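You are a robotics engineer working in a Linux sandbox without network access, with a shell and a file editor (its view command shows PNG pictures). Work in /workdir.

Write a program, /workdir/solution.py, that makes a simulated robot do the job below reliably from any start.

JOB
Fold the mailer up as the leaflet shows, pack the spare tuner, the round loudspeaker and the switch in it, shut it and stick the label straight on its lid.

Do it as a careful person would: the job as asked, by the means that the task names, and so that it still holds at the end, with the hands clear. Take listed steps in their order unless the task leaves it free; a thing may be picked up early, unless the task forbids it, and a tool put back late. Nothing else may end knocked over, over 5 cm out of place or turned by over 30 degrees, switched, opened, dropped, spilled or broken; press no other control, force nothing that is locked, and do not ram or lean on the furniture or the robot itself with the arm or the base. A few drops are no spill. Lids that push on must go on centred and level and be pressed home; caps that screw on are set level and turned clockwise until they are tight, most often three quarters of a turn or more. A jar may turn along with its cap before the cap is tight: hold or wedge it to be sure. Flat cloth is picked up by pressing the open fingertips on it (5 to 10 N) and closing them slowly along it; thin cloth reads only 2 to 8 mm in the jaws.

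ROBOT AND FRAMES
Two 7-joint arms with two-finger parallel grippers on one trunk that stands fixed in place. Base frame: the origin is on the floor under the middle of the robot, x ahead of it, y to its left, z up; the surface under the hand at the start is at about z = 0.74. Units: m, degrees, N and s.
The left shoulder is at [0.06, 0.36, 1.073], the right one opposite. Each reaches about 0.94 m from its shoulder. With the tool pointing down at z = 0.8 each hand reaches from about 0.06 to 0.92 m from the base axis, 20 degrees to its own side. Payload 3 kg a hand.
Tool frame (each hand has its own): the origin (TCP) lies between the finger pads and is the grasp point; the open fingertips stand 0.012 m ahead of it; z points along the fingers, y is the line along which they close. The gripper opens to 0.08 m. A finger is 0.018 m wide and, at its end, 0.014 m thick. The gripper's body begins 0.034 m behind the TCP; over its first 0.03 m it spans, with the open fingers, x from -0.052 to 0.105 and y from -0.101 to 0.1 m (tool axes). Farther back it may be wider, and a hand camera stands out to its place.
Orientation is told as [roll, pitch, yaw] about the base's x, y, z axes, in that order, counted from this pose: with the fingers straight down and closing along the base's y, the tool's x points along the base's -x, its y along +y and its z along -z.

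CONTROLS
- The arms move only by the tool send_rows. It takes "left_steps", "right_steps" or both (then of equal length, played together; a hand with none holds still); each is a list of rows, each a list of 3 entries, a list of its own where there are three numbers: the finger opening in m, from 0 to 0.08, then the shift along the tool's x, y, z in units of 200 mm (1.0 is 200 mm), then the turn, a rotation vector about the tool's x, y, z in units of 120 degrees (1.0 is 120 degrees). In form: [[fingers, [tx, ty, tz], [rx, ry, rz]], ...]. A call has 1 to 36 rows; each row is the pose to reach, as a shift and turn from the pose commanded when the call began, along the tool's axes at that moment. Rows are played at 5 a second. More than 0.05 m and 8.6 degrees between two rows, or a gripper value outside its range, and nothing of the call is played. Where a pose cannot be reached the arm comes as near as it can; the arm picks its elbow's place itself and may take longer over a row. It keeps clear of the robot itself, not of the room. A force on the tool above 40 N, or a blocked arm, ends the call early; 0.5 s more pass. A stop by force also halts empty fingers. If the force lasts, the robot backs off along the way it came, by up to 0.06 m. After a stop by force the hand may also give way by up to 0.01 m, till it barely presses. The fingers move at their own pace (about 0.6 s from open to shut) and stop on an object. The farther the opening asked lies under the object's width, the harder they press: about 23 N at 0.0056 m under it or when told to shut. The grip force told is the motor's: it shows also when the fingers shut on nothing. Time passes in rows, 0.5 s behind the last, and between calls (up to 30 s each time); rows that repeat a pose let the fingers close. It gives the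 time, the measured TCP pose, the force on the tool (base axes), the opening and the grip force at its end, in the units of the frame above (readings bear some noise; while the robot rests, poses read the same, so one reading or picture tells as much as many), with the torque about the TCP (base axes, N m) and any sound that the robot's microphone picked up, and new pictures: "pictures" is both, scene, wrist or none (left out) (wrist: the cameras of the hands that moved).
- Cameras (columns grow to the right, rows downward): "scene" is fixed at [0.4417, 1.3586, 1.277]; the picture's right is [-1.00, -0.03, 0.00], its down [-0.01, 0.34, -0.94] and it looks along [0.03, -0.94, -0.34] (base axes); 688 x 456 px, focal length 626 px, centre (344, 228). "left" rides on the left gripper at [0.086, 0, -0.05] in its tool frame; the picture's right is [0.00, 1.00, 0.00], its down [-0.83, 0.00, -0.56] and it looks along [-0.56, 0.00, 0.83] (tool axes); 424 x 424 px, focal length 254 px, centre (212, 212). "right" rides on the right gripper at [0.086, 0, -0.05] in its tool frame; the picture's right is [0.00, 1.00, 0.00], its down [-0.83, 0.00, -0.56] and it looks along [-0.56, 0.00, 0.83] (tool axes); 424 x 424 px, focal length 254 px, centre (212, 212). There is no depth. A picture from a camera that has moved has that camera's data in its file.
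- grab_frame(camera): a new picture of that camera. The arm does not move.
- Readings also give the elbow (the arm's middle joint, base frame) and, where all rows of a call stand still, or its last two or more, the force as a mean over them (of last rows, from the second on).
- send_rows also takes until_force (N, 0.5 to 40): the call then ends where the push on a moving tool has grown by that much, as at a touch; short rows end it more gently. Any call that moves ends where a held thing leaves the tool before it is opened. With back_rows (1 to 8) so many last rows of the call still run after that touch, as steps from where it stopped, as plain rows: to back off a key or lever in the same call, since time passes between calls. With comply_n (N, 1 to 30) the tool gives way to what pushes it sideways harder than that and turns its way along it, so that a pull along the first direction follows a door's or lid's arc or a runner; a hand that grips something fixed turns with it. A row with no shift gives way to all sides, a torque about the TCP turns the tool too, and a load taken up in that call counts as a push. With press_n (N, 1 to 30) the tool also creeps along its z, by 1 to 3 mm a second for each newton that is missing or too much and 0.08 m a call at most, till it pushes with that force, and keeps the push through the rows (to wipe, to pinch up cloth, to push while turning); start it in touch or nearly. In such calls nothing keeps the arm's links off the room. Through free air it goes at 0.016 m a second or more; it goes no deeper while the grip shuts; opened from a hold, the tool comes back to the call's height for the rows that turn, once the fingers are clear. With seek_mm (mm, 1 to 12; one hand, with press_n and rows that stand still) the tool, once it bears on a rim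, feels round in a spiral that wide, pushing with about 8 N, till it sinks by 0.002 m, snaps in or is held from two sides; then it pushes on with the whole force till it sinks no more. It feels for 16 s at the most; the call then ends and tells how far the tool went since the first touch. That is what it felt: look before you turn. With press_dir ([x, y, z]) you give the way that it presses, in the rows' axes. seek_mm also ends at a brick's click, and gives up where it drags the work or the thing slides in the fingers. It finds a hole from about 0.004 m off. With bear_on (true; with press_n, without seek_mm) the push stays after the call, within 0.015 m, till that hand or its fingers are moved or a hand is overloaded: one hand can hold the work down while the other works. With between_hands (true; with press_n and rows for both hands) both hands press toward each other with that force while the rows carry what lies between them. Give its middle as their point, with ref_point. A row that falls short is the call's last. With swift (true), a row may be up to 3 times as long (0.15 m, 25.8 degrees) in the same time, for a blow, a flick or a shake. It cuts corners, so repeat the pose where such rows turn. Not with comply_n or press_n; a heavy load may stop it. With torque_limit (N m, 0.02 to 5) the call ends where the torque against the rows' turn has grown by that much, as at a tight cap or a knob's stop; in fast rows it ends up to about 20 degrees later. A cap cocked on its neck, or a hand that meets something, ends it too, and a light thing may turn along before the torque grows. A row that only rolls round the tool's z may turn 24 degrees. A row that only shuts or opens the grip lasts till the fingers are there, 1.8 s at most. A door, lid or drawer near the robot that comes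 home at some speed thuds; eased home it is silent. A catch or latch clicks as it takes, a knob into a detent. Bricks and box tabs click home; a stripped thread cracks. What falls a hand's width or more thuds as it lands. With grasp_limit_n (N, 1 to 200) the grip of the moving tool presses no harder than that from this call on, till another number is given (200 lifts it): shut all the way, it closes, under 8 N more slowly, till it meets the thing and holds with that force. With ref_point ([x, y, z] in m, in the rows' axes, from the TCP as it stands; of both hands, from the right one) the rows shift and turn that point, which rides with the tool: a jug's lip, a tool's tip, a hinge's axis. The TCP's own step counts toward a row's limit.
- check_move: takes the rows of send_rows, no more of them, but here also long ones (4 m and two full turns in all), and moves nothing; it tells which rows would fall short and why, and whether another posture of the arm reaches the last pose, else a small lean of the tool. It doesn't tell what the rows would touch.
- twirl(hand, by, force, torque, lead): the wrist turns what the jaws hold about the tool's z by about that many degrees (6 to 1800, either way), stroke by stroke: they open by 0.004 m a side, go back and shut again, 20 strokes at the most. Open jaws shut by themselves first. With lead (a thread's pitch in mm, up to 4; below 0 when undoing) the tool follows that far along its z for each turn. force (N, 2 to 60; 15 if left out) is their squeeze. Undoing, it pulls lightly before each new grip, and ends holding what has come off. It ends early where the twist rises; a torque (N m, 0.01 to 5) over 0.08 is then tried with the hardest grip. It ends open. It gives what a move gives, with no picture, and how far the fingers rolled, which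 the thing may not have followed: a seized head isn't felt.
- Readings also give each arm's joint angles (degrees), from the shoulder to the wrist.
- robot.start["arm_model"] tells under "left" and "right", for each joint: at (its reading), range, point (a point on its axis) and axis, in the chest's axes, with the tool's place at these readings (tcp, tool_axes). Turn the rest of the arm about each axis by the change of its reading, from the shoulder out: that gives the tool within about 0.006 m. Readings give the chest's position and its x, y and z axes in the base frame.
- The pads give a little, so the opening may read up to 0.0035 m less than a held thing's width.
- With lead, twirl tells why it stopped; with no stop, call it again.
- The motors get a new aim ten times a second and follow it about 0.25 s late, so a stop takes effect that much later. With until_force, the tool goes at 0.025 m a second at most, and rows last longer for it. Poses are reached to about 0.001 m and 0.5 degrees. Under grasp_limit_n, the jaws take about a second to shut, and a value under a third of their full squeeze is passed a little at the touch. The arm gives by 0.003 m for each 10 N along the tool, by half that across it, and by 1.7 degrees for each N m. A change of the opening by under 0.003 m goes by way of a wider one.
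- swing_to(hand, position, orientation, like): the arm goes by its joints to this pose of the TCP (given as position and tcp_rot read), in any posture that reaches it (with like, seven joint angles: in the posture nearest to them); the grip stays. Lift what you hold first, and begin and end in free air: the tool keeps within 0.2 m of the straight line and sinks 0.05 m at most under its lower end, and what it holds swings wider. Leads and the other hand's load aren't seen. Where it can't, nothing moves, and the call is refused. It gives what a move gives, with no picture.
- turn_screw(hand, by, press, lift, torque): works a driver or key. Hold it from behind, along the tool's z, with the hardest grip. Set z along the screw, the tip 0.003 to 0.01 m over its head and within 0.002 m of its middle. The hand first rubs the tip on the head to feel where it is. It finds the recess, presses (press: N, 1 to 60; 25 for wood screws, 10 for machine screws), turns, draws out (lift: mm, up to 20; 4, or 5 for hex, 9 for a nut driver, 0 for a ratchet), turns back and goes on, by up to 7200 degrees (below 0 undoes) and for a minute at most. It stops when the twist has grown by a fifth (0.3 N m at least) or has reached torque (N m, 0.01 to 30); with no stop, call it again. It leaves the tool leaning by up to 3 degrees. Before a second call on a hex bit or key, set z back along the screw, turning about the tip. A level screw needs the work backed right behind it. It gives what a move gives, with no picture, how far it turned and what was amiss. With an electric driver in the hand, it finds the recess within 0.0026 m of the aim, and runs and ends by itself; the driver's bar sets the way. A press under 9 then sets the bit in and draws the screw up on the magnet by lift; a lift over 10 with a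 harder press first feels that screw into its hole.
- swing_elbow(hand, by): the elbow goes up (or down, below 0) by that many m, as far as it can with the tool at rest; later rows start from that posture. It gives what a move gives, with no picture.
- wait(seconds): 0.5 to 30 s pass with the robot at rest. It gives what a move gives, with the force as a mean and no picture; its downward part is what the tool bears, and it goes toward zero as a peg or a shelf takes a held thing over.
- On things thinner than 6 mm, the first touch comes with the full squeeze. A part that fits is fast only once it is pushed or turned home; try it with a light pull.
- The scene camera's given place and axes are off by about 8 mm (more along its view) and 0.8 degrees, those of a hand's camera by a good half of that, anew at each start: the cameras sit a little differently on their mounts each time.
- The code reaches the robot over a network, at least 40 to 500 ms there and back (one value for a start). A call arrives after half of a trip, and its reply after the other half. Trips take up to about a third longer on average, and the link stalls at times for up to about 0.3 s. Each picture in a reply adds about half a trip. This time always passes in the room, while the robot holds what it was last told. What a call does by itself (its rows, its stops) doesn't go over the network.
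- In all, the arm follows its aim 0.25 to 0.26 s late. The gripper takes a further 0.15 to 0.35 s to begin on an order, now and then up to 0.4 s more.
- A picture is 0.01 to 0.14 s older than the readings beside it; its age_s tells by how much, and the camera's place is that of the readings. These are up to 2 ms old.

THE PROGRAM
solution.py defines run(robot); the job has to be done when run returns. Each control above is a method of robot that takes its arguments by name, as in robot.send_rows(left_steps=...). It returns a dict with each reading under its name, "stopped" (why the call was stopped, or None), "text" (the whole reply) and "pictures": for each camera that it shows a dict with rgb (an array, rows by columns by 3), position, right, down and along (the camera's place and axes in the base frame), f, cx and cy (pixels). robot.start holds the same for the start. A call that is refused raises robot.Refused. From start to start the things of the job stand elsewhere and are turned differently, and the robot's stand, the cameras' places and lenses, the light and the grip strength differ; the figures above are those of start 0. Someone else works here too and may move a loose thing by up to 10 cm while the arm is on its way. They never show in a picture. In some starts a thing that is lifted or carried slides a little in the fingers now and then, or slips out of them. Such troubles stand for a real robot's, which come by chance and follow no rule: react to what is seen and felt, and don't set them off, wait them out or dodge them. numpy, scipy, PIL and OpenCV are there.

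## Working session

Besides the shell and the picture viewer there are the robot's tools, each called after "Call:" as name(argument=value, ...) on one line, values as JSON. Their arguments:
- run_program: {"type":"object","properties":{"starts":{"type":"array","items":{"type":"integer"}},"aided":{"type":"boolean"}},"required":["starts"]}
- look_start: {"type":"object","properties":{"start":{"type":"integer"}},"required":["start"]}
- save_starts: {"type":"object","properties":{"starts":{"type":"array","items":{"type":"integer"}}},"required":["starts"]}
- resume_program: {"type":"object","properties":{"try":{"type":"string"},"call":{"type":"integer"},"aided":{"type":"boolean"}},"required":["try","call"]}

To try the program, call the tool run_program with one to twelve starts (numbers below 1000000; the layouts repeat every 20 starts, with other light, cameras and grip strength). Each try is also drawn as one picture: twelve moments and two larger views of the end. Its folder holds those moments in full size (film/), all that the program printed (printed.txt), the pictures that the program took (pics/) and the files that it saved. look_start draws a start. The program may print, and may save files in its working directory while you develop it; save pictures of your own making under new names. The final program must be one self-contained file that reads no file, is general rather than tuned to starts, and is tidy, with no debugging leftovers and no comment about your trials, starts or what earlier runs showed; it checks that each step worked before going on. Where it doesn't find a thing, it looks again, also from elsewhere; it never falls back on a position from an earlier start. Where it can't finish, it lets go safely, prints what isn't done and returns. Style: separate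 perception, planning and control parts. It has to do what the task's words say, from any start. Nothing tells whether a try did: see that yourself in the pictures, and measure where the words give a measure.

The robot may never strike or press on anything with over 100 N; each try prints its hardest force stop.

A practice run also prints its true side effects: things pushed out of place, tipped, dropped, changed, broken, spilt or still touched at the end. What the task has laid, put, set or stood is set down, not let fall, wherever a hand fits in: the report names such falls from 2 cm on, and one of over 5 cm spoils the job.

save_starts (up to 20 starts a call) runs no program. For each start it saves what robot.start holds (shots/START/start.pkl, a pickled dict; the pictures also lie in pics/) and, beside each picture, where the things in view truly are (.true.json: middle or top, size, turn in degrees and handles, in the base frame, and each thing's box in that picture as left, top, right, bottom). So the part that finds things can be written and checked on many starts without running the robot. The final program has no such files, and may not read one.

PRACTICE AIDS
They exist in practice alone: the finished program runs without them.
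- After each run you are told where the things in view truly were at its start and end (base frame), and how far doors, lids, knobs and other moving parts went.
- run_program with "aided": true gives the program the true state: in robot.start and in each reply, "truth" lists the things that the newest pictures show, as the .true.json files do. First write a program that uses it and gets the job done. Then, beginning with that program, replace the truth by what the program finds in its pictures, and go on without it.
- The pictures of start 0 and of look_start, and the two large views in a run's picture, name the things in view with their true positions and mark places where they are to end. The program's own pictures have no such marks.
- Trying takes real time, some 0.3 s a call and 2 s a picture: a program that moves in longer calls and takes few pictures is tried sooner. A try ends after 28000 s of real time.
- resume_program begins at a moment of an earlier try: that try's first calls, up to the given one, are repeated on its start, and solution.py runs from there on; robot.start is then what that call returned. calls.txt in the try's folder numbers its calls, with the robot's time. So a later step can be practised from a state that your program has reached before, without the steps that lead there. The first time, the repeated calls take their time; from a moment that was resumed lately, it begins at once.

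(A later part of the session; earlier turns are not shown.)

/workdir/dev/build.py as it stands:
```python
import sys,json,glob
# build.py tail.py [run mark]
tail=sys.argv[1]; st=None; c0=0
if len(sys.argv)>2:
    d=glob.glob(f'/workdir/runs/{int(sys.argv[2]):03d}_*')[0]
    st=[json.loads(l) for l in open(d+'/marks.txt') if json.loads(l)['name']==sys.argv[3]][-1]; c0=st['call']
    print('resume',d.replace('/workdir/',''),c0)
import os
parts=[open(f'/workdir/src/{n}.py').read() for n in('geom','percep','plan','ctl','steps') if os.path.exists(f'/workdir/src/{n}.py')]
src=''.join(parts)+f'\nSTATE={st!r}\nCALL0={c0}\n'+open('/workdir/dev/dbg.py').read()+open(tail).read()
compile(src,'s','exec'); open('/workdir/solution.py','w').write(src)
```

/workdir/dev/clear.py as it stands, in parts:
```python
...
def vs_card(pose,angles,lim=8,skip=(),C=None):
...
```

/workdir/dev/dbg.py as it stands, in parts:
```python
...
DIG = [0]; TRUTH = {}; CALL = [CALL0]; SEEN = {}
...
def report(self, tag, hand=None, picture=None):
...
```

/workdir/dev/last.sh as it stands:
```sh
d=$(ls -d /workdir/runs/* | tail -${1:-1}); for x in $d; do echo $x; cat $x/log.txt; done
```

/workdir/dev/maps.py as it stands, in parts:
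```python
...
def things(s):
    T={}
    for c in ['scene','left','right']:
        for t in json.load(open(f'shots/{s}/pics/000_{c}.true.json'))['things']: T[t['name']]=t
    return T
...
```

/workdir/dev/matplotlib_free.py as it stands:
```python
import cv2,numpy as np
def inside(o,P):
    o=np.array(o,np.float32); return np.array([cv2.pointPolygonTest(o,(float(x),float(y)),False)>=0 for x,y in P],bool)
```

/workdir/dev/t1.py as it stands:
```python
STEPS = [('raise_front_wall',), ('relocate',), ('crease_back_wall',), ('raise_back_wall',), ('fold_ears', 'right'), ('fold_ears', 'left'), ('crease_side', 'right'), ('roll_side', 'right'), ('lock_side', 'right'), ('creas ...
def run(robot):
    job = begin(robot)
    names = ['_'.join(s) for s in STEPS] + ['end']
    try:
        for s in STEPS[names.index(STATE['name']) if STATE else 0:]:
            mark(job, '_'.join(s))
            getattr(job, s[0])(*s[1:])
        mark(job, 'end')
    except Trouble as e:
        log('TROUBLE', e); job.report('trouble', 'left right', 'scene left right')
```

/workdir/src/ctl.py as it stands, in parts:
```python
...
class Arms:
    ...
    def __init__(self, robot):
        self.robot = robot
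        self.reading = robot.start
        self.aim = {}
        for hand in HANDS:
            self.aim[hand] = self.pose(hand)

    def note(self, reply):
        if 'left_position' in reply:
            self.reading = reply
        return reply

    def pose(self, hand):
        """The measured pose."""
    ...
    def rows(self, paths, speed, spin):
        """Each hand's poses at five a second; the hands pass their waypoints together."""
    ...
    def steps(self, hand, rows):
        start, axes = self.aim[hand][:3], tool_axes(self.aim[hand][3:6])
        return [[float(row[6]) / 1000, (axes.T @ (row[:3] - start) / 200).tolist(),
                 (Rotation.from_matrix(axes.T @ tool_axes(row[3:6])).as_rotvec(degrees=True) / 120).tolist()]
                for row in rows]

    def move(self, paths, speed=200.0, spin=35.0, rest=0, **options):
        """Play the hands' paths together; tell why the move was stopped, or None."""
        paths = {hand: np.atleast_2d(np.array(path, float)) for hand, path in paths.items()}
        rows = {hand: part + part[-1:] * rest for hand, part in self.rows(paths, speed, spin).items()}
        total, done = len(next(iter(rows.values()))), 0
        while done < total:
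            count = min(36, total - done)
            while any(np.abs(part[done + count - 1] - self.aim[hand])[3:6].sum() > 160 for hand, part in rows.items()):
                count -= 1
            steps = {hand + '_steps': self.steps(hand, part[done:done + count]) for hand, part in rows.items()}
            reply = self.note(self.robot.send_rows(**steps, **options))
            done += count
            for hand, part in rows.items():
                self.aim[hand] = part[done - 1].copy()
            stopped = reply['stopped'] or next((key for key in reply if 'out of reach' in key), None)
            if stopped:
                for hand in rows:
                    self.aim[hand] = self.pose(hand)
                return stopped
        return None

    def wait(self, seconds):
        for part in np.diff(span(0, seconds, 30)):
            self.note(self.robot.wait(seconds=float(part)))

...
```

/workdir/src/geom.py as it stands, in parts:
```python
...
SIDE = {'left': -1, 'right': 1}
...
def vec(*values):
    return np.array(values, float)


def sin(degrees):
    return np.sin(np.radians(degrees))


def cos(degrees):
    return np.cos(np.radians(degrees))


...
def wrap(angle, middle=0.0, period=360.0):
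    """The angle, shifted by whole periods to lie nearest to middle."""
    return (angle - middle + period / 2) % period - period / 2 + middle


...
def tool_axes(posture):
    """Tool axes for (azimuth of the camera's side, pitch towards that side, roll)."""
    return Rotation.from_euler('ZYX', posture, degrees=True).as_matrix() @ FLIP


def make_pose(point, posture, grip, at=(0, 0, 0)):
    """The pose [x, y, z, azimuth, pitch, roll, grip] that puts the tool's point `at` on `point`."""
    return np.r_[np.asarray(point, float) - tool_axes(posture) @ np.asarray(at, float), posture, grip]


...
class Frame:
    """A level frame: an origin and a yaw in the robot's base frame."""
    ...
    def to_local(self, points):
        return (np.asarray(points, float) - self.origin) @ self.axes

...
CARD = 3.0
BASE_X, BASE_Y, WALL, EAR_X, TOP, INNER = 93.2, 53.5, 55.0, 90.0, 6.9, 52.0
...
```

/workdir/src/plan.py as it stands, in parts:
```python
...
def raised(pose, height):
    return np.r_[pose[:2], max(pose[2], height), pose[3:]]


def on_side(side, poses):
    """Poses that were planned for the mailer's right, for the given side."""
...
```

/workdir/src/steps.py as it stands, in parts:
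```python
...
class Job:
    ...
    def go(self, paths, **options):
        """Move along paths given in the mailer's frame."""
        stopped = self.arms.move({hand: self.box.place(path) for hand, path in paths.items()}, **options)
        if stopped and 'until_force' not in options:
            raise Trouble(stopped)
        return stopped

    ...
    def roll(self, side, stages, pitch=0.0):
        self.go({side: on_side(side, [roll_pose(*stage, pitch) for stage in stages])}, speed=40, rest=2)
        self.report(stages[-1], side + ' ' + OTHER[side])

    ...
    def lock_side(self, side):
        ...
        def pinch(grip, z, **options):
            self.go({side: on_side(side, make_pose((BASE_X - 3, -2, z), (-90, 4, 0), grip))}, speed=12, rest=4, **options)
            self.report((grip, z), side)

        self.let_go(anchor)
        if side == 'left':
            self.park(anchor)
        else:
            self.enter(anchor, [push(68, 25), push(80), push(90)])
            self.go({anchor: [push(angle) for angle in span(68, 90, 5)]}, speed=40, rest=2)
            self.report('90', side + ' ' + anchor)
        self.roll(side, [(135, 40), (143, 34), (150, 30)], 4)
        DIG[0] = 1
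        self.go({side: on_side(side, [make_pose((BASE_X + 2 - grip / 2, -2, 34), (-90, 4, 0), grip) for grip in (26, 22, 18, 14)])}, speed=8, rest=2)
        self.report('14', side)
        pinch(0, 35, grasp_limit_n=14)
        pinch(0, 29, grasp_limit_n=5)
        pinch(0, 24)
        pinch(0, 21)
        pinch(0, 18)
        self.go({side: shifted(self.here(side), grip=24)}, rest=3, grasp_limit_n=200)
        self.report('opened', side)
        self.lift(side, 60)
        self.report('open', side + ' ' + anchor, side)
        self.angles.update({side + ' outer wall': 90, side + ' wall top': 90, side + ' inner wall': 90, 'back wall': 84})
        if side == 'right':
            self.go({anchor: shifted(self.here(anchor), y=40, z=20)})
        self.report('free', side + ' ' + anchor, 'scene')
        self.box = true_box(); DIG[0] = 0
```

Call:
resume_program(try="runs/037_start16", call=216, aided=true)

```text
start 16: the program ran to its end; ended at 571 s after 15 calls; force stops 0; side effects: pc mailer left side is still touched; pc mailer left inner is still touched; picture: runs/038_start16/film.png
truly, at the start (base frame, m): mailer middle [0.436, -0.097, 0.741], turned -15.0 degrees; spare tuner middle [0.423, 0.311, 0.753], turned -158.0 degrees; mailer inside top [0.437, -0.093, 0.743], turned -15.0 degrees; round loudspeaker middle [0.495, 0.346, 0.757], turned 112.0 degrees; switch middle [0.569, 0.377, 0.755], turned 112.0 degrees; label middle [0.436, -0.42, 0.815], turned -99.0 degrees; mailer right outer wall middle [0.553, -0.127, 0.741], turned to -0.0 degrees (shut 90.0, open 0.0); mailer right wall top middle [0.583, -0.135, 0.741], turned to 0.0 degrees (shut 90.0, open 0.0); mailer right front ear middle [0.525, -0.203, 0.741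], turned to -0.0 degrees (shut 90.0, open 0.0); mailer right inner wall middle [0.612, -0.143, 0.741], turned to 0.0 degrees (shut 90.0, open 0.0); mailer right back ear middle [0.566, -0.048, 0.741], turned to 0.0 degrees (shut 90.0, open 0.0); mailer front wall middle [0.415, -0.175, 0.741], turned to 0.0 degrees (shut 90.0, open 0.0); mailer back wall middle [0.456, -0.018, 0.741], turned to -0.0 degrees (shut 90.0, open 0.0); order board middle [0.495, 0.346, 0.743], turned 112.0 degrees; mailer right lid wing middle [0.575, 0.033, 0.741], turned to 0.0 degrees (shut 90.0, open 0.0); mailer tuck flap middle [0.496, 0.132, 0.741], turned to -0.0 degrees (shut 90.0, open 0.0)
truly, at the end (base frame, m): mailer middle [0.504, -0.106, 0.767], turned -90.0 degrees; spare tuner middle [0.423, 0.311, 0.753], turned -158.0 degrees; mailer inside top [0.508, -0.106, 0.768], turned -90.0 degrees; round loudspeaker middle [0.495, 0.346, 0.757], turned 112.0 degrees; switch middle [0.569, 0.377, 0.755], turned 112.0 degrees; label middle [0.436, -0.42, 0.815], turned -99.0 degrees; mailer left outer wall middle [0.505, -0.023, 0.819], turned to 88.5 degrees (shut 90.0, open 0.0); mailer left inner wall middle [0.505, -0.039, 0.817], turned to 74.5 degrees (shut 90.0, open 0.0); mailer left wall top middle [0.505, -0.033, 0.845], turned to 85.5 degrees (shut 90.0, open 0.0); mailer left front ear middle [0.474, -0.026, 0.817], turned to 89.4 degrees (shut 90.0, open 0.0); mailer left lid wing middle [0.562, -0.037, 0.898], turned to 0.1 degrees (shut 90.0, open 0.0); mailer front wall middle [0.45, -0.113, 0.794], turned to 89.8 degrees (shut 90.0, open 0.0); mailer back wall middle [0.558, -0.113, 0.793], turned to 87.9 degrees (shut 90.0, open 0.0); mailer lid middle [0.561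, -0.135, 0.869], turned to 0.5 degrees (shut 90.0, open 0.0); mailer right inner wall middle [0.503, -0.197, 0.772], turned to 98.8 degrees (shut 90.0, open 0.0); mailer right wall top middle [0.503, -0.208, 0.796], turned to 80.3 degrees (shut 90.0, open 0.0)
truly, parts that move: mailer right outer wall turns from 90 (shut) to 0 (open) degrees: -0 at the start, -0 to 90 on the way, 89.6 at the end; mailer right wall top turns from 90 (shut) to 0 (open) degrees: 0 at the start, 0 to 80.6 on the way, 80.3 at the end; mailer right front ear turns from 90 (shut) to 0 (open) degrees: -0 at the start, -0 to 96.6 on the way, 89.5 at the end; mailer right inner wall turns from 90 (shut) to 0 (open) degrees: 0 at the start, 0 to 110.7 on the way, 98.8 at the end; mailer right back ear turns from 90 (shut) to 0 (open) degrees: 0 at the start, 0 to 89.5 on the way, 89.5 at the end; mailer front wall turns from 90 (shut) to 0 (open) degrees: 0 at the start, 0 to 90 on the way, 89.8 at the end; mailer back wall turns from 90 (shut) to 0 (open) degrees: -0 at the start, -0 to 88.4 on the way, 87.9 at the end; mailer right lid wing turns from 90 (shut) to 0 (open) degrees: 0 at the start, 0 to 0.8 on the way, 0.8 at the end
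```

```bash
cd /workdir; sh dev/last.sh | cut -c1-230
```

```text
/workdir/runs/038_start16
== lock_side_left call 216
[221] (150, 30) l:[-80.6  -0.7  35.4] F[0.4 0.8 2.4] g30.2 r:[ 227.8 -104.7  284.8] F[ 0.3 -0.1  0.5] g39.7 | d(0.3,0.5,-0.5) z-0 t0 bw=88 fw=90 lbe=90 lfe=91 liw=51 low=89 lwt=98 rbe?=90 rfe?=90 riw=99 row?=90 rwt=80
[222] 14 l:[-87.9  -2.3  34.9] F[ 0.6 -0.4  2.4] g18.6 M[ -80. -460.  -30.] G15.0 | d(-2.1,-0.5,-0.2) z-0 t0 bw=87.9 fw=89.8 lbe=89.6 lfe=89.5 liw=79.2 low=89.5 lwt=85.3 riw=98.8 rwt=80.3
[223] (0, 35) l:[-89.8  -2.5  35.7] F[ 0.2 -0.1  1.4] g18.6 M[ -50. -270.  -50.] G14.6 | d(-4.3,-0.7,-0.3) z0 t0 bw=87.9 fw=89.8 lbe=89.6 lfe=89.5 liw=81.0 low=89.7 lwt=83.9 riw=98.8 rwt=80.3
[224] (0, 29) l:[-89.5  -2.3  33.3] F[-1.2 -0.4 10.4] g19.3 M[-20. -70.   0.] G5.3 | d(-4.2,-0.6,-0.1) z-0 t0 bw=87.9 fw=89.8 lbe=89.6 lfe=89.5 liw=80.5 low=89.5 lwt=84.4 riw=98.8 rwt=80.3
[225] (0, 24) l:[-89.2  -1.2  28.2] F[-0.9 -1.9 10.7] g20.3 M[ -30. -150.  -20.] G5.7 | d(-4.3,-0.8,-0.3) z-0 t0 bw=87.9 fw=89.8 lbe=89.6 lfe=89.5 liw=82.2 low=89.6 lwt=83.3 rfe=89.5 riw=98.8
[226] (0, 21) l:[-88.9  -1.1  25.4] F[-0.1 -0.3 10.8] g21.1 M[ -20. -140.   20.] G5.2 | d(-4.4,-0.8,-0.4) z-0 t0 bw=87.9 fw=89.8 lbe=89.5 lfe=89.5 liw=82.2 low=89.5 lwt=83.3 rfe=89.5 riw=98.8
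[227] (0, 18) l:[-89.   -1.1  25.2] F[-2.5 -2.6 17.4] g21.0 M[  50. -170.   40.] G5.5 | d(-4.5,-0.8,-0.4) z-0 t0 bw=87.9 fw=89.8 lbe=89.5 lfe=89.5 liw=81.6 low=89.3 lwt=84.0 rfe=89.5 riw=98.8
[228] opened l:[-89.4  -1.   25.4] F[ 0.1 -0.1  0.5] g24.0 M[ 20. -30. -20.] G1.3 | d(-6.1,-0.6,-0.2) z-0 t0 bw=87.9 fw=89.8 lbe=89.4 lfe=89.4 liw=75.4 low=88.7 lwt=87.0 rfe=89.5 riw=98.8
[230] open l:[-90.6  -1.4  76.8] F[-0.3  0.5  0.2] g24.1 M[-10. -20.   0.] G1.3 r:[ 227.8 -104.6  284.7] F[-0.5  0.1  0.2] g39.7 M[-10.  10.  10.] G0.0 | d(-4.2,-3.3,-2.9) z26 t16 bw=87.9 fw=89.8 lbe=89.4 lfe=89.4 liw=74.5 low=88.
[231] free l:[-90.6  -1.4  76.8] F[-0.3  0.5  0.2] g24.1 M[-10. -20.   0.] G1.3 r:[ 227.8 -104.6  284.7] F[-0.5  0.1  0.2] g39.7 M[-10.  10.  10.] G0.0 | d(-4.0,-3.3,-3.3) z26 t16 bw=87.9 fw=89.8 lfe=89.4 liw=74.5 low=88.5 lwt=85.
== end call 231
```

```bash
cd /workdir; python - <<'E'
s=open('src/steps.py').read()
i=s.index("        self.roll(side, [(135, 40), (143, 34), (150, 30)"); j=s.index("        pinch(0, 24)")
s=s[:i]+'''        self.roll(side, [(135, 40), (143, 34)], 4)
        DIG[0] = 1
        for grips in ((31, 28), (24, 20), (16, 12)):
            self.go({side: on_side(side, [make_pose((BASE_X + 2, -2, 41), (-90, 4, 12), grip, (0, -grip / 2, -7)) for grip in grips])}, speed=8, spin=15, rest=3)
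            self.report(grips, side)
        pinch(0, 32, grasp_limit_n=16)
        pinch(0, 29, grasp_limit_n=5)
'''+s[j:]
s=s.replace("make_pose((BASE_X - 3, -2, z), (-90, 4, 0), grip)","make_pose((BASE_X - 3.5, -2, z), (-90, 4, 12), grip)")
open('src/steps.py','w').write(s)
E
python dev/build.py dev/t1.py 37 lock_side_left; python - <<'E'
import sys; sys.path.insert(0,'/workdir/src')
from geom import *
print(tool_axes((-90,4,12)).round(2), make_pose((95.2,-2,41),(-90,4,12),28,(0,-14,-7)))
E
```

```text
resume runs/037_start16 216
[[ 0.   -0.98  0.21]
 [-1.    0.01  0.07]
 [-0.07 -0.21 -0.98]] [ 82.96131543  -1.3193305   31.26597263 -90.           4.
  12.          28.        ]
```

Call:
resume_program(try="runs/037_start16", call=216, aided=true)

```text
start 16: the program ran to its end; ended at 560 s after 10 calls; force stops 0; side effects: pc mailer left side is still touched; pc mailer left inner is still touched; picture: runs/039_start16/film.png
truly, at the start (base frame, m): mailer middle [0.436, -0.097, 0.741], turned -15.0 degrees; spare tuner middle [0.423, 0.311, 0.753], turned -158.0 degrees; mailer inside top [0.437, -0.093, 0.743], turned -15.0 degrees; round loudspeaker middle [0.495, 0.346, 0.757], turned 112.0 degrees; switch middle [0.569, 0.377, 0.755], turned 112.0 degrees; label middle [0.436, -0.42, 0.815], turned -99.0 degrees; mailer right outer wall middle [0.553, -0.127, 0.741], turned to -0.0 degrees (shut 90.0, open 0.0); mailer right wall top middle [0.583, -0.135, 0.741], turned to 0.0 degrees (shut 90.0, open 0.0); mailer right front ear middle [0.525, -0.203, 0.741], turned to -0.0 degrees (shut 90.0, open 0.0); mailer right inner wall middle [0.612, -0.143, 0.741], turned to 0.0 degrees (shut 90.0, open 0.0); mailer right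 back ear middle [0.566, -0.048, 0.741], turned to 0.0 degrees (shut 90.0, open 0.0); mailer front wall middle [0.415, -0.175, 0.741], turned to 0.0 degrees (shut 90.0, open 0.0); mailer back wall middle [0.456, -0.018, 0.741], turned to -0.0 degrees (shut 90.0, open 0.0); order board middle [0.495, 0.346, 0.743], turned 112.0 degrees; mailer right lid wing middle [0.575, 0.033, 0.741], turned to 0.0 degrees (shut 90.0, open 0.0); mailer tuck flap middle [0.496, 0.132, 0.741], turned to -0.0 degrees (shut 90.0, open 0.0)
truly, at the end (base frame, m): mailer middle [0.506, -0.121, 0.741], turned -90.0 degrees; spare tuner middle [0.423, 0.311, 0.753], turned -158.0 degrees; mailer inside top [0.51, -0.121, 0.743], turned -90.0 degrees; round loudspeaker middle [0.495, 0.346, 0.757], turned 112.0 degrees; switch middle [0.569, 0.377, 0.755], turned 112.0 degrees; label middle [0.436, -0.42, 0.815], turned -99.0 degrees; mailer left inner wall middle [0.506, -0.037, 0.772], turned to 98.8 degrees (shut 90.0, open 0.0); mailer left outer wall middle [0.506, -0.027, 0.769], turned to 89.2 degrees (shut 90.0, open 0.0); mailer left wall top middle [0.506, -0.03, 0.798], turned to 73.3 degrees (shut 90.0, open 0.0); mailer left front ear middle [0.476, -0.031, 0.768], turned to 89.4 degrees (shut 90.0, open 0.0); mailer left lid wing middle [0.563, -0.019, 0.849], turned to 0.1 degrees (shut 90.0, open 0.0); mailer front wall middle [0.452, -0.121, 0.769], turned to 89.8 degrees (shut 90.0, open 0.0); mailer back wall middle [0.56, -0.121, 0.769], turned to 87.9 degrees (shut 90.0, open 0.0); mailer lid middle [0.563, -0.121, 0.848], turned to 0.5 degrees (shut 90.0, open 0.0); mailer right inner wall middle [0.506, -0.207, 0.771], turned to 98.8 degrees (shut 90.0, open 0.0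); mailer right wall top middle [0.506, -0.211, 0.797], turned to 80.3 degrees (shut 90.0, open 0.0)
truly, parts that move: mailer right outer wall turns from 90 (shut) to 0 (open) degrees: -0 at the start, -0 to 89.6 on the way, 89.6 at the end; mailer right wall top turns from 90 (shut) to 0 (open) degrees: 0 at the start, 0 to 80.3 on the way, 80.3 at the end; mailer right front ear turns from 90 (shut) to 0 (open) degrees: -0 at the start, -0 to -0 on the way, -0 at the end; mailer right inner wall turns from 90 (shut) to 0 (open) degrees: 0 at the start, 0 to 98.8 on the way, 98.8 at the end; mailer right back ear turns from 90 (shut) to 0 (open) degrees: 0 at the start, 0 to 0 on the way, 0 at the end; mailer front wall turns from 90 (shut) to 0 (open) degrees: 0 at the start, 0 to 89.9 on the way, 89.8 at the end; mailer back wall turns from 90 (shut) to 0 (open) degrees: -0 at the start, -0 to 87.9 on the way, 87.9 at the end; mailer right lid wing turns from 90 (shut) to 0 (open) degrees: 0 at the start, 0 to 0 on the way, 0 at the end
```

```bash
cd /workdir; sh dev/last.sh | cut -c1-230
```

```text
/workdir/runs/039_start16
== lock_side_left call 216
[221] (143, 34) l:[-78.3  -0.4  39.1] F[-0.4  0.9  2.9] g34.4 r:[ 227.7 -105.1  284.5] F[ 0.2 -0.1  0.4] g39.7 | d(0.5,0.5,-0.4) z-0 t0 bw=88 fw=90 lbe?=93 lfe=91 liw=43 low=89 lwt=98 rbe?=90 rfe?=90 riw=99 row=90 rwt=80
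[222] (31, 28) l:[-83.5  -1.5  30.3] F[-0.1 -0.2  0.6] g28.9 M[  10. -140.    0.] G3.6 | d(-1.0,0.6,-0.3) z-0 t0 bw=87.9 fw=89.8 lfe=89.8 liw=62.1 low=89.0 lwt=97.9 riw=98.8 row=89.6 rwt=80.3
  # 223 stopped in row 7 (left hand): the held thing left the tool; the commanded pose is now the measured one
TROUBLE stopped in row 7 (left hand): the held thing left the tool; the commanded pose is now the measured one
[226] trouble l:[-86.   -1.8  32.3] F[-0.1  0.2  0.3] g19.9 M[20. -0.  0.] G0.1 r:[ 227.7 -105.   284.5] F[-0.2 -0.1  0.2] g39.7 M[ 10.  -0. -20.] G0.0 | d(0.9,0.7,-0.1) z-0 t0 bw=87.9 fw=89.8 lfe=89.4 liw=98.9 low=89.2 lwt=73.3 r
```

```bash
cd /workdir; python - <<'E'
s=open('src/ctl.py').read()
old=s[s.index("            done += count\n"):s.index("        return None\n\n    def wait")]
new='''            stopped = reply['stopped'] or next((key for key in reply if 'out of reach' in key), None)
            slack = re.search(r'row (\\d+).*left the tool', stopped or '')
            done += min(count, int(slack[1])) if slack else count
            for hand, part in rows.items():
                self.aim[hand] = part[done - 1].copy()
                if stopped:
                    self.aim[hand] = self.pose(hand)
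            if stopped and not slack:
                return stopped
'''
s=s.replace(old,new).replace("""            self.reading = reply
        return reply""","""            self.reading = reply
        self.clicks += str(reply.get('heard', '')).count('click')
        return reply""").replace("        self.aim = {}\n","        self.clicks = 0\n        self.aim = {}\n")
open('src/ctl.py','w').write(s)
s=open('src/geom.py').read()
open('src/geom.py','w').write('import re\n\n'+s)
s=open('src/steps.py').read()
s=s.replace("self.report('opened', side)","self.report(('opened', self.arms.clicks), side)")
open('src/steps.py','w').write(s)
E
python dev/build.py dev/t1.py 37 lock_side_left
```

```text
resume runs/037_start16 216
```

Call:
resume_program(try="runs/037_start16", call=216, aided=true)

```text
start 16: the program ran to its end; ended at 575 s after 17 calls; force stops 0; side effects: none; picture: runs/040_start16/film.png
truly, at the start (base frame, m): mailer middle [0.436, -0.097, 0.741], turned -15.0 degrees; spare tuner middle [0.423, 0.311, 0.753], turned -158.0 degrees; mailer inside top [0.437, -0.093, 0.743], turned -15.0 degrees; round loudspeaker middle [0.495, 0.346, 0.757], turned 112.0 degrees; switch middle [0.569, 0.377, 0.755], turned 112.0 degrees; label middle [0.436, -0.42, 0.815], turned -99.0 degrees; mailer right outer wall middle [0.553, -0.127, 0.741], turned to -0.0 degrees (shut 90.0, open 0.0); mailer right wall top middle [0.583, -0.135, 0.741], turned to 0.0 degrees (shut 90.0, open 0.0); mailer right front ear middle [0.525, -0.203, 0.741], turned to -0.0 degrees (shut 90.0, open 0.0); mailer right inner wall middle [0.612, -0.143, 0.741], turned to 0.0 degrees (shut 90.0, open 0.0); mailer right back ear middle [0.566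, -0.048, 0.741], turned to 0.0 degrees (shut 90.0, open 0.0); mailer front wall middle [0.415, -0.175, 0.741], turned to 0.0 degrees (shut 90.0, open 0.0); mailer back wall middle [0.456, -0.018, 0.741], turned to -0.0 degrees (shut 90.0, open 0.0); order board middle [0.495, 0.346, 0.743], turned 112.0 degrees; mailer right lid wing middle [0.575, 0.033, 0.741], turned to 0.0 degrees (shut 90.0, open 0.0); mailer tuck flap middle [0.496, 0.132, 0.741], turned to -0.0 degrees (shut 90.0, open 0.0)
truly, at the end (base frame, m): mailer middle [0.507, -0.121, 0.741], turned -90.0 degrees; spare tuner middle [0.423, 0.311, 0.753], turned -158.0 degrees; mailer inside top [0.511, -0.121, 0.743], turned -90.0 degrees; round loudspeaker middle [0.495, 0.346, 0.757], turned 112.0 degrees; switch middle [0.569, 0.377, 0.755], turned 112.0 degrees; label middle [0.436, -0.42, 0.815], turned -99.0 degrees; mailer left wall top middle [0.507, -0.03, 0.797], turned to 81.1 degrees (shut 90.0, open 0.0); mailer left inner wall middle [0.507, -0.034, 0.771], turned to 98.1 degrees (shut 90.0, open 0.0); mailer left outer wall middle [0.507, -0.027, 0.769], turned to 89.5 degrees (shut 90.0, open 0.0); mailer left front ear middle [0.476, -0.031, 0.768], turned to 89.5 degrees (shut 90.0, open 0.0); mailer left lid wing middle [0.563, -0.019, 0.849], turned to 0.1 degrees (shut 90.0, open 0.0); mailer lid middle [0.564, -0.121, 0.848], turned to 0.5 degrees (shut 90.0, open 0.0); mailer front wall middle [0.453, -0.121, 0.769], turned to 89.8 degrees (shut 90.0, open 0.0); mailer back wall middle [0.561, -0.121, 0.769], turned to 87.9 degrees (shut 90.0, open 0.0); mailer tuck flap middle [0.565, -0.121, 0.924], turned to 1.1 degrees (shut 90.0, open 0.0); mailer right wall top middle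 [0.507, -0.211, 0.797], turned to 80.3 degrees (shut 90.0, open 0.0)
truly, parts that move: mailer right outer wall turns from 90 (shut) to 0 (open) degrees: -0 at the start, -0 to 89.6 on the way, 89.6 at the end; mailer right wall top turns from 90 (shut) to 0 (open) degrees: 0 at the start, 0 to 80.3 on the way, 80.3 at the end; mailer right front ear turns from 90 (shut) to 0 (open) degrees: -0 at the start, -0 to -0 on the way, -0 at the end; mailer right inner wall turns from 90 (shut) to 0 (open) degrees: 0 at the start, 0 to 98.8 on the way, 98.8 at the end; mailer right back ear turns from 90 (shut) to 0 (open) degrees: 0 at the start, 0 to 0 on the way, 0 at the end; mailer front wall turns from 90 (shut) to 0 (open) degrees: 0 at the start, 0 to 89.9 on the way, 89.8 at the end; mailer back wall turns from 90 (shut) to 0 (open) degrees: -0 at the start, -0 to 87.9 on the way, 87.9 at the end; mailer right lid wing turns from 90 (shut) to 0 (open) degrees: 0 at the start, 0 to 0 on the way, 0 at the end
```

```bash
cd /workdir; sh dev/last.sh | cut -c1-230
```

```text
/workdir/runs/040_start16
== lock_side_left call 216
[221] (143, 34) l:[-78.3  -0.4  39.1] F[-0.4  0.9  2.9] g34.4 r:[ 227.7 -105.1  284.5] F[ 0.2 -0.1  0.4] g39.7 | d(0.5,0.5,-0.4) z-0 t0 bw=88 fw=90 lbe?=93 lfe=91 liw=43 low=89 lwt=98 rbe?=90 rfe?=90 riw=99 row=90 rwt=80
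[222] (31, 28) l:[-83.5  -1.5  30.3] F[-0.1 -0.2  0.6] g28.9 M[  10. -140.    0.] G3.6 | d(-1.0,0.6,-0.3) z-0 t0 bw=87.9 fw=89.8 lfe=89.8 liw=62.1 low=89.0 lwt=97.9 riw=98.8 row=89.6 rwt=80.3
  # 223 stopped in row 7 (left hand): the held thing left the tool; the commanded pose is now the measured one
[223] (24, 20) l:[-86.3  -2.1  32.4] F[-0.   0.1  0.1] g19.9 M[20. -0.  0.] G0.1 | d(0.8,0.5,-0.2) z-0 t0 bw=87.9 fw=89.8 lfe=89.4 liw=98.9 low=89.2 lwt=73.4 riw=98.8 row=89.6 rwt=80.3
  # 224 stopped in row 7 (left hand): the held thing left the tool; the commanded pose is now the measured one
[224] (16, 12) l:[-90.7  -1.9  33.8] F[0.4 0.2 1.4] g26.8 M[10. 20. 10.] G0.1 | d(-1.2,1.2,-0.0) z-0 t0 bw=87.9 fw=89.8 lfe=89.5 liw=108.4 low=89.8 lwt=69.8 riw=98.8 row=89.6 rwt=80.3
[225] (0, 32) l:[-89.4  -2.1  34. ] F[-1.5  0.2  4.2] g12.3 M[ -30. -290.  -20.] G13.7 | d(-0.4,1.5,0.4) z-0 t0 bw=87.9 fw=89.8 lfe=90.0 liw=106.5 low=90.4 lwt=73.7 riw=98.8 row=89.6 rwt=80.3
  # 226 heard: click, click
[226] (0, 29) l:[-89.   -1.6  32.8] F[-1.  -1.6  8. ] g12.7 M[  10. -130.   10.] G6.3 | d(0.4,1.6,0.3) z-0 t0 bw=87.9 fw=89.8 lfe=90.0 liw=100.4 low=90.4 lwt=80.0 riw=98.8 row=89.6 rwt=80.3
[227] (0, 24) l:[-88.4  -1.2  27.4] F[0.5 0.2 6.4] g12.8 M[  10. -110.   10.] G4.9 | d(1.1,1.6,0.2) z-0 t0 bw=87.9 fw=89.8 lfe=90.0 liw=99.6 low=90.4 lwt=80.8 riw=98.8 row=89.6 rwt=80.3
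[228] (0, 21) l:[-88.4  -1.3  25.3] F[-0.6 -0.5  9.4] g12.8 M[-80. -80. -60.] G4.5 | d(1.1,1.6,0.2) z-0 t0 bw=87.9 fw=89.8 lfe=90.0 liw=99.5 low=90.4 lwt=80.9 riw=98.8 row=89.6 rwt=80.3
[229] (0, 18) l:[-88.4  -1.2  25.2] F[-0.3 -3.2 15.2] g13.2 M[-160.  -20.    0.] G4.8 | d(1.1,1.6,0.2) z-0 t0 bw=87.9 fw=89.8 lfe=90.0 liw=99.3 low=90.4 lwt=81.1 riw=98.8 row=89.6 rwt=80.3
[230] ('opened', 2) l:[-88.7  -1.1  25.2] F[-0.1 -0.2  0.4] g24.0 M[-50.  10.  10.] G0.1 | d(0.9,1.8,0.0) z-0 t0 bw=87.9 fw=89.8 lfe=89.5 liw=98.1 low=89.5 lwt=81.1 riw=98.8 row=89.6 rwt=80.3
[232] open l:[-91.1  -1.5  77.2] F[ 0.2 -0.6 -0.2] g24.0 M[20. 10. 30.] G0.0 r:[ 227.7 -104.9  284.4] F[-0.4  0.6 -1. ] g39.7 M[-20.  10.  30.] G0.1 | d(0.9,1.6,-0.1) z-0 t0 bw=87.9 fw=89.8 lfe=89.5 liw=98.1 low=89.5 lwt=81.1 riw=
[233] free l:[-91.1  -1.5  77.2] F[ 0.2 -0.6 -0.2] g24.0 M[20. 10. 30.] G0.0 r:[ 227.7 -104.9  284.4] F[-0.4  0.6 -1. ] g39.7 M[-20.  10.  30.] G0.1 | d(0.9,1.6,-0.1) z-0 t0 bw=87.9 fw=89.8 lfe=89.5 liw=98.1 low=89.5 lwt=81.1 rwt=
== end call 233
```

```bash
cd /workdir; cat dev/maps.py | head -12; python - <<'E'
import sys; sys.path.insert(0,'dev'); sys.path.insert(0,'src')
from maps import things
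from geom import *
for s in range(20):
    T=things(s); b=T.get('order board'); o=f'{s:2d} '
    if not b: print(s,list(T)); continue
    F=Frame(np.array(b['centre'])*1000,b['yaw']); o+=f"B({b['centre'][0]:.2f},{b['centre'][1]:.2f},{b['yaw']:4.0f}) "
    for n in('spare tuner','round loudspeaker','switch'):
        t=T.get(n)
        if t: p=F.to_local(np.array(t['centre'])*1000); o+=f"{n[:2]}({p[0]:3.0f},{p[1]:3.0f},{wrap(t['yaw']-b['yaw'],0,180):3.0f},{'x'.join(str(round(v*1000)) for v in t['size'])}) "
    l=T.get('label')
    if l: o+=f"L({l['centre'][0]:.2f},{l['centre'][1]:.2f},{l['yaw']:.0f})"
    print(o)
print(b,l,[n for n in T])
E
```

```text
import json,pickle,numpy as np,cv2
def things(s):
    T={}
    for c in ['scene','left','right']:
        for t in json.load(open(f'shots/{s}/pics/000_{c}.true.json'))['things']: T[t['name']]=t
    return T
half=[(0,-108),(90,-106),(114,-104.5),(138,-89),(138,-55),(207,-48),(207,48),(138,55),(138,89),(114,104.5),(82,108),(112,131),(126,154),(126,189),(82,205),(77,212),(77,245),(60,260),(0,260)]
OUT=np.array(half+[(-x,y) for x,y in half[::-1]])/1000
if __name__=='__main__':
  ims=[];names=set()
  for s in range(20):
    T=things(s); im=np.full((330,400,3),255,np.uint8); names|={n for n in T if not n.startswith('mailer')}
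 0 B(0.52,0.41,-173) sp( -4, 80,-90,40x71x15) ro(  0,  0,  0,50x50x22) sw(  0,-81,  0,54x30x19) L(0.45,-0.25,-80)
 1 B(0.58,0.37, -64) sp( -4, 80,-90,40x71x15) ro(  0,  0,  0,50x50x22) sw(  0,-79,  0,54x30x19) L(0.50,-0.40,-76)
 2 B(0.48,0.36, 125) sp( -4, 80,-90,40x71x15) ro(  0,  0,  0,50x50x22) sw(  0,-80,  0,54x30x19) L(0.32,-0.34,-92)
 3 B(0.43,0.29,-161) sp( -3, 80,-90,40x71x15) ro(  0,  0,  0,50x50x22) sw(  1,-80,  0,54x30x19) L(0.40,-0.41,-117)
 4 B(0.41,0.43,-141) sp( -3, 80,-90,40x71x15) ro(  0,  0,  0,50x50x22) sw(  1,-80,  0,54x30x19) L(0.34,-0.24,-109)
 5 B(0.68,0.29,-133) sp( -6, 79,-90,40x71x15) ro(  0,  0,  0,50x50x22) sw(  1,-80,  0,54x30x19) L(0.52,-0.42,-99)
 6 B(0.34,0.27, 135) sp( -4, 80,-90,40x71x15) ro(  0,  0,  0,50x50x22) sw(  1,-80,  0,54x30x19) L(0.42,-0.39,-81)
 7 B(0.66,0.31,  76) sp( -5, 80,-90,40x71x15) ro(  0,  0,  0,50x50x22) sw(  0,-80,  0,54x30x19) L(0.45,-0.41,-114)
8 ['mailer', 'spare tuner', 'mailer inside', 'round loudspeaker', 'switch', 'label', 'mailer right back ear', 'mailer right wall top', 'mailer right inner wall', 'mailer right outer wall', 'mailer right lid wing', 'mailer right front ear', 'mailer back wall', 'mailer lid', 'mailer front wall', 'mailer tuck flap']
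 9 B(0.40,0.42, -25) sp( -5, 81,-90,40x71x15) ro(  0,  0,  0,50x50x22) sw(  1,-80,  0,54x30x19) L(0.43,-0.36,-104)
10 B(0.63,0.26,   8) sp( -4, 80,-90,40x71x15) ro(  0,  0,  0,50x50x22) sw(  1,-80,  0,54x30x19) L(0.46,-0.45,-75)
11 ['mailer', 'spare tuner', 'mailer inside', 'round loudspeaker', 'switch', 'label', 'mailer right wall top', 'mailer right outer wall', 'mailer right inner wall', 'mailer right back ear', 'mailer left inner wall', 'mailer left wall top', 'mailer right front ear', 'mailer right lid wing', 'mailer left outer wall', 'label feeder']
12 ['mailer', 'spare tuner', 'mailer inside', 'round loudspeaker', 'switch', 'mailer lid', 'mailer left lid wing', 'mailer tuck flap', 'mailer back wall', 'mailer left back ear', 'mailer right lid wing', 'mailer right back ear', 'mailer leaflet', 'mailer left outer wall', 'mailer left wall top', 'mailer right outer wall']
13 B(0.62,0.33,  82) sp( -4, 80,-90,40x71x15) ro(  0,  0,  0,50x50x22) sw(  1,-80,  0,54x30x19) L(0.48,-0.38,-61)
14 B(0.55,0.30, 143) sp( -5, 80,-90,40x71x15) ro(  0,  0,  0,50x50x22) sw(  1,-79,  0,54x30x19) L(0.54,-0.46,-65)
15 ['mailer', 'spare tuner', 'mailer inside', 'round loudspeaker', 'switch', 'label', 'mailer back wall', 'mailer lid', 'mailer right back ear', 'mailer right lid wing', 'mailer right outer wall', 'mailer left back ear', 'mailer right wall top', 'mailer left lid wing', 'mailer tuck flap', 'mailer front wall']
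16 B(0.49,0.35, 112) sp( -5, 80,-90,40x71x15) ro(  0,  0,  0,50x50x22) sw(  1,-80,  0,54x30x19) L(0.44,-0.42,-99)
17 B(0.47,0.41, 155) sp( -4, 80,-90,40x71x15) ro(  0,  0,  0,50x50x22) sw(  0,-81,  0,54x30x19) L(0.37,-0.39,-97)
18 ['mailer', 'spare tuner', 'mailer inside', 'round loudspeaker', 'switch', 'label', 'mailer right back ear', 'mailer right lid wing', 'mailer right outer wall', 'mailer right wall top', 'mailer right inner wall', 'mailer back wall', 'mailer lid', 'label feeder', 'mailer right front ear', 'mailer left inner wall']
19 B(0.57,0.40,-166) sp( -5, 81,-90,40x71x15) ro(  0,  0,  0,50x50x22) sw(  1,-80,  0,54x30x19) L(0.42,-0.33,-113)
{'name': 'order board', 'centre': [0.567, 0.399, 0.743], 'size': [0.15, 0.24, 0.006], 'yaw': -166.0, 'tilt': 0, 'foot_top_z': [0.74, 0.746], 'box': [388, 178, 424, 248]} {'name': 'label', 'centre': [0.42, -0.33, 0.815], 'size': [0.08, 0.066, 0.0], 'yaw': -113.0, 'tilt': 0, 'foot_top_z': [0.815, 0.816], 'box': [0, 117, 18, 171]} ['mailer', 'spare tuner', 'mailer inside', 'round loudspeaker', 'switch', 'label', 'mailer left inner wall', 'order board', 'mailer front wall', 'mailer right front ear', 'mailer right outer wall', 'mailer right wall top', 'mailer left wall top', 'mailer left front ear', 'mailer right back ear', 'mailer back wall']
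```

```bash
cd /workdir; cat >> src/plan.py <<'E'


# Per part: width in the jaws, length, height; the jaws hold it so far from its middle and so high over its bottom.
PARTS = {
    'loudspeaker': dict(width=50, length=50, height=22, offset=0, over=10, place=(5, 8), posture=(-90, 12, 0)),
    'tuner': dict(width=40, length=71, height=15, offset=26, over=5, place=(-46.5, 0), posture=(-90, 0, -14)),
    'switch': dict(width=30, length=54, height=19, offset=18, over=6, place=(52.5, -8), posture=(-90, 0, 14)),
}


def part_pick(part, foot, azimuth):
    """The open jaws stand round a part whose bottom has its middle at `foot`."""
    point = foot + part['offset'] * vec(cos(azimuth), sin(azimuth), 0) + (0, 0, part['over'])
    return make_pose(point, (azimuth, part['posture'][1], 0), min(80, part['width'] + 26), (0, 0, TIP))


def part_place(part):
    """The held part meets the mailer's floor; at a side it leans, to keep the finger off the wall."""
    (x, y), posture = part['place'], part['posture']
    if not posture[2]:
        return raised(make_pose((x, y, CARD + part['over']), posture, 0, (0, 0, TIP)), 28.5)
    inward = np.sign(x) * part['width'] / 2
    return make_pose((x - inward, y - part['offset'], CARD + 0.5), posture, 0, (0, inward, TIP + part['over']))
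E
python - <<'E'
import sys; sys.path.insert(0,'/workdir/dev'); sys.path.insert(0,'/workdir/src')
from clear import *
TIP=12.3
exec(open('/workdir/src/plan.py').read())
A={'front wall':90,'back wall':88}
for s in SIDE:
    for p in('front ear','back ear','outer wall','wall top','inner wall'): A[s+' '+p]=90
for n,p in PARTS.items():
  for sg in(1,-1):
    q=dict(p); 
    if sg<0: q['posture']=(p['posture'][0],p['posture'][1],-p['posture'][2])
    P=part_place(q); P[6]=p['width']+4
    print(n,sg,P,vs_card(P,A,9))
E
```

```text
loudspeaker 1 [  5.    5.4  28.5 -90.   12.    0.   54. ] ['lid/xbox:6', 'left front ear/palm:9', 'left outer wall/palm:0', 'left wall top/palm:0', 'left inner wall/palm:0', 'right front ear/palm:9', 'right outer wall/palm:0', 'right wall top/palm:0', 'right inner wall/palm:0']
loudspeaker -1 [  5.    5.4  28.5 -90.   12.    0.   54. ] ['lid/xbox:6', 'left front ear/palm:9', 'left outer wall/palm:0', 'left wall top/palm:0', 'left inner wall/palm:0', 'right front ear/palm:9', 'right outer wall/palm:0', 'right wall top/palm:0', 'right inner wall/palm:0']
tuner 1 [-41.7 -26.   25.1 -90.    0.  -14.   44. ] ['base/f-0:2', 'front wall/palm2:3', 'left front ear/f+2:7', 'left outer wall/f+2:9', 'left wall top/f+2:2', 'left inner wall/f+2:2', 'table:5']
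tuner -1 [-50.1 -26.   15.4 -90.    0.   14.   44. ] ['base/f+0:-7', 'front wall/palm:8', 'left front ear/f+2:-7', 'left front ear/palm:-13', 'left outer wall/f+2:-7', 'left outer wall/palm:-13', 'left wall top/palm:-13', 'left inner wall/f+1:-8', 'left inner wall/palm:-13', 'table:-5']
switch 1 [ 47.6 -26.   24.9 -90.    0.   14.   34. ] ['base/f+0:3', 'front wall/palm2:3', 'right front ear/f-2:6', 'right outer wall/f-2:8', 'right wall top/f-2:1', 'right inner wall/f-2:1', 'table:6']
switch -1 [ 56.5 -26.   17.6 -90.    0.  -14.   34. ] ['base/f-0:-4', 'front wall/palm:8', 'right front ear/f-2:-8', 'right front ear/palm:-10', 'right back ear/xbox:6', 'right outer wall/f-2:-7', 'right outer wall/palm:-14', 'right wall top/f-2:7', 'right wall top/palm:-14', 'right inner wall/f-1:-8', 'right inner wall/palm:-12', 'table:-2']
```

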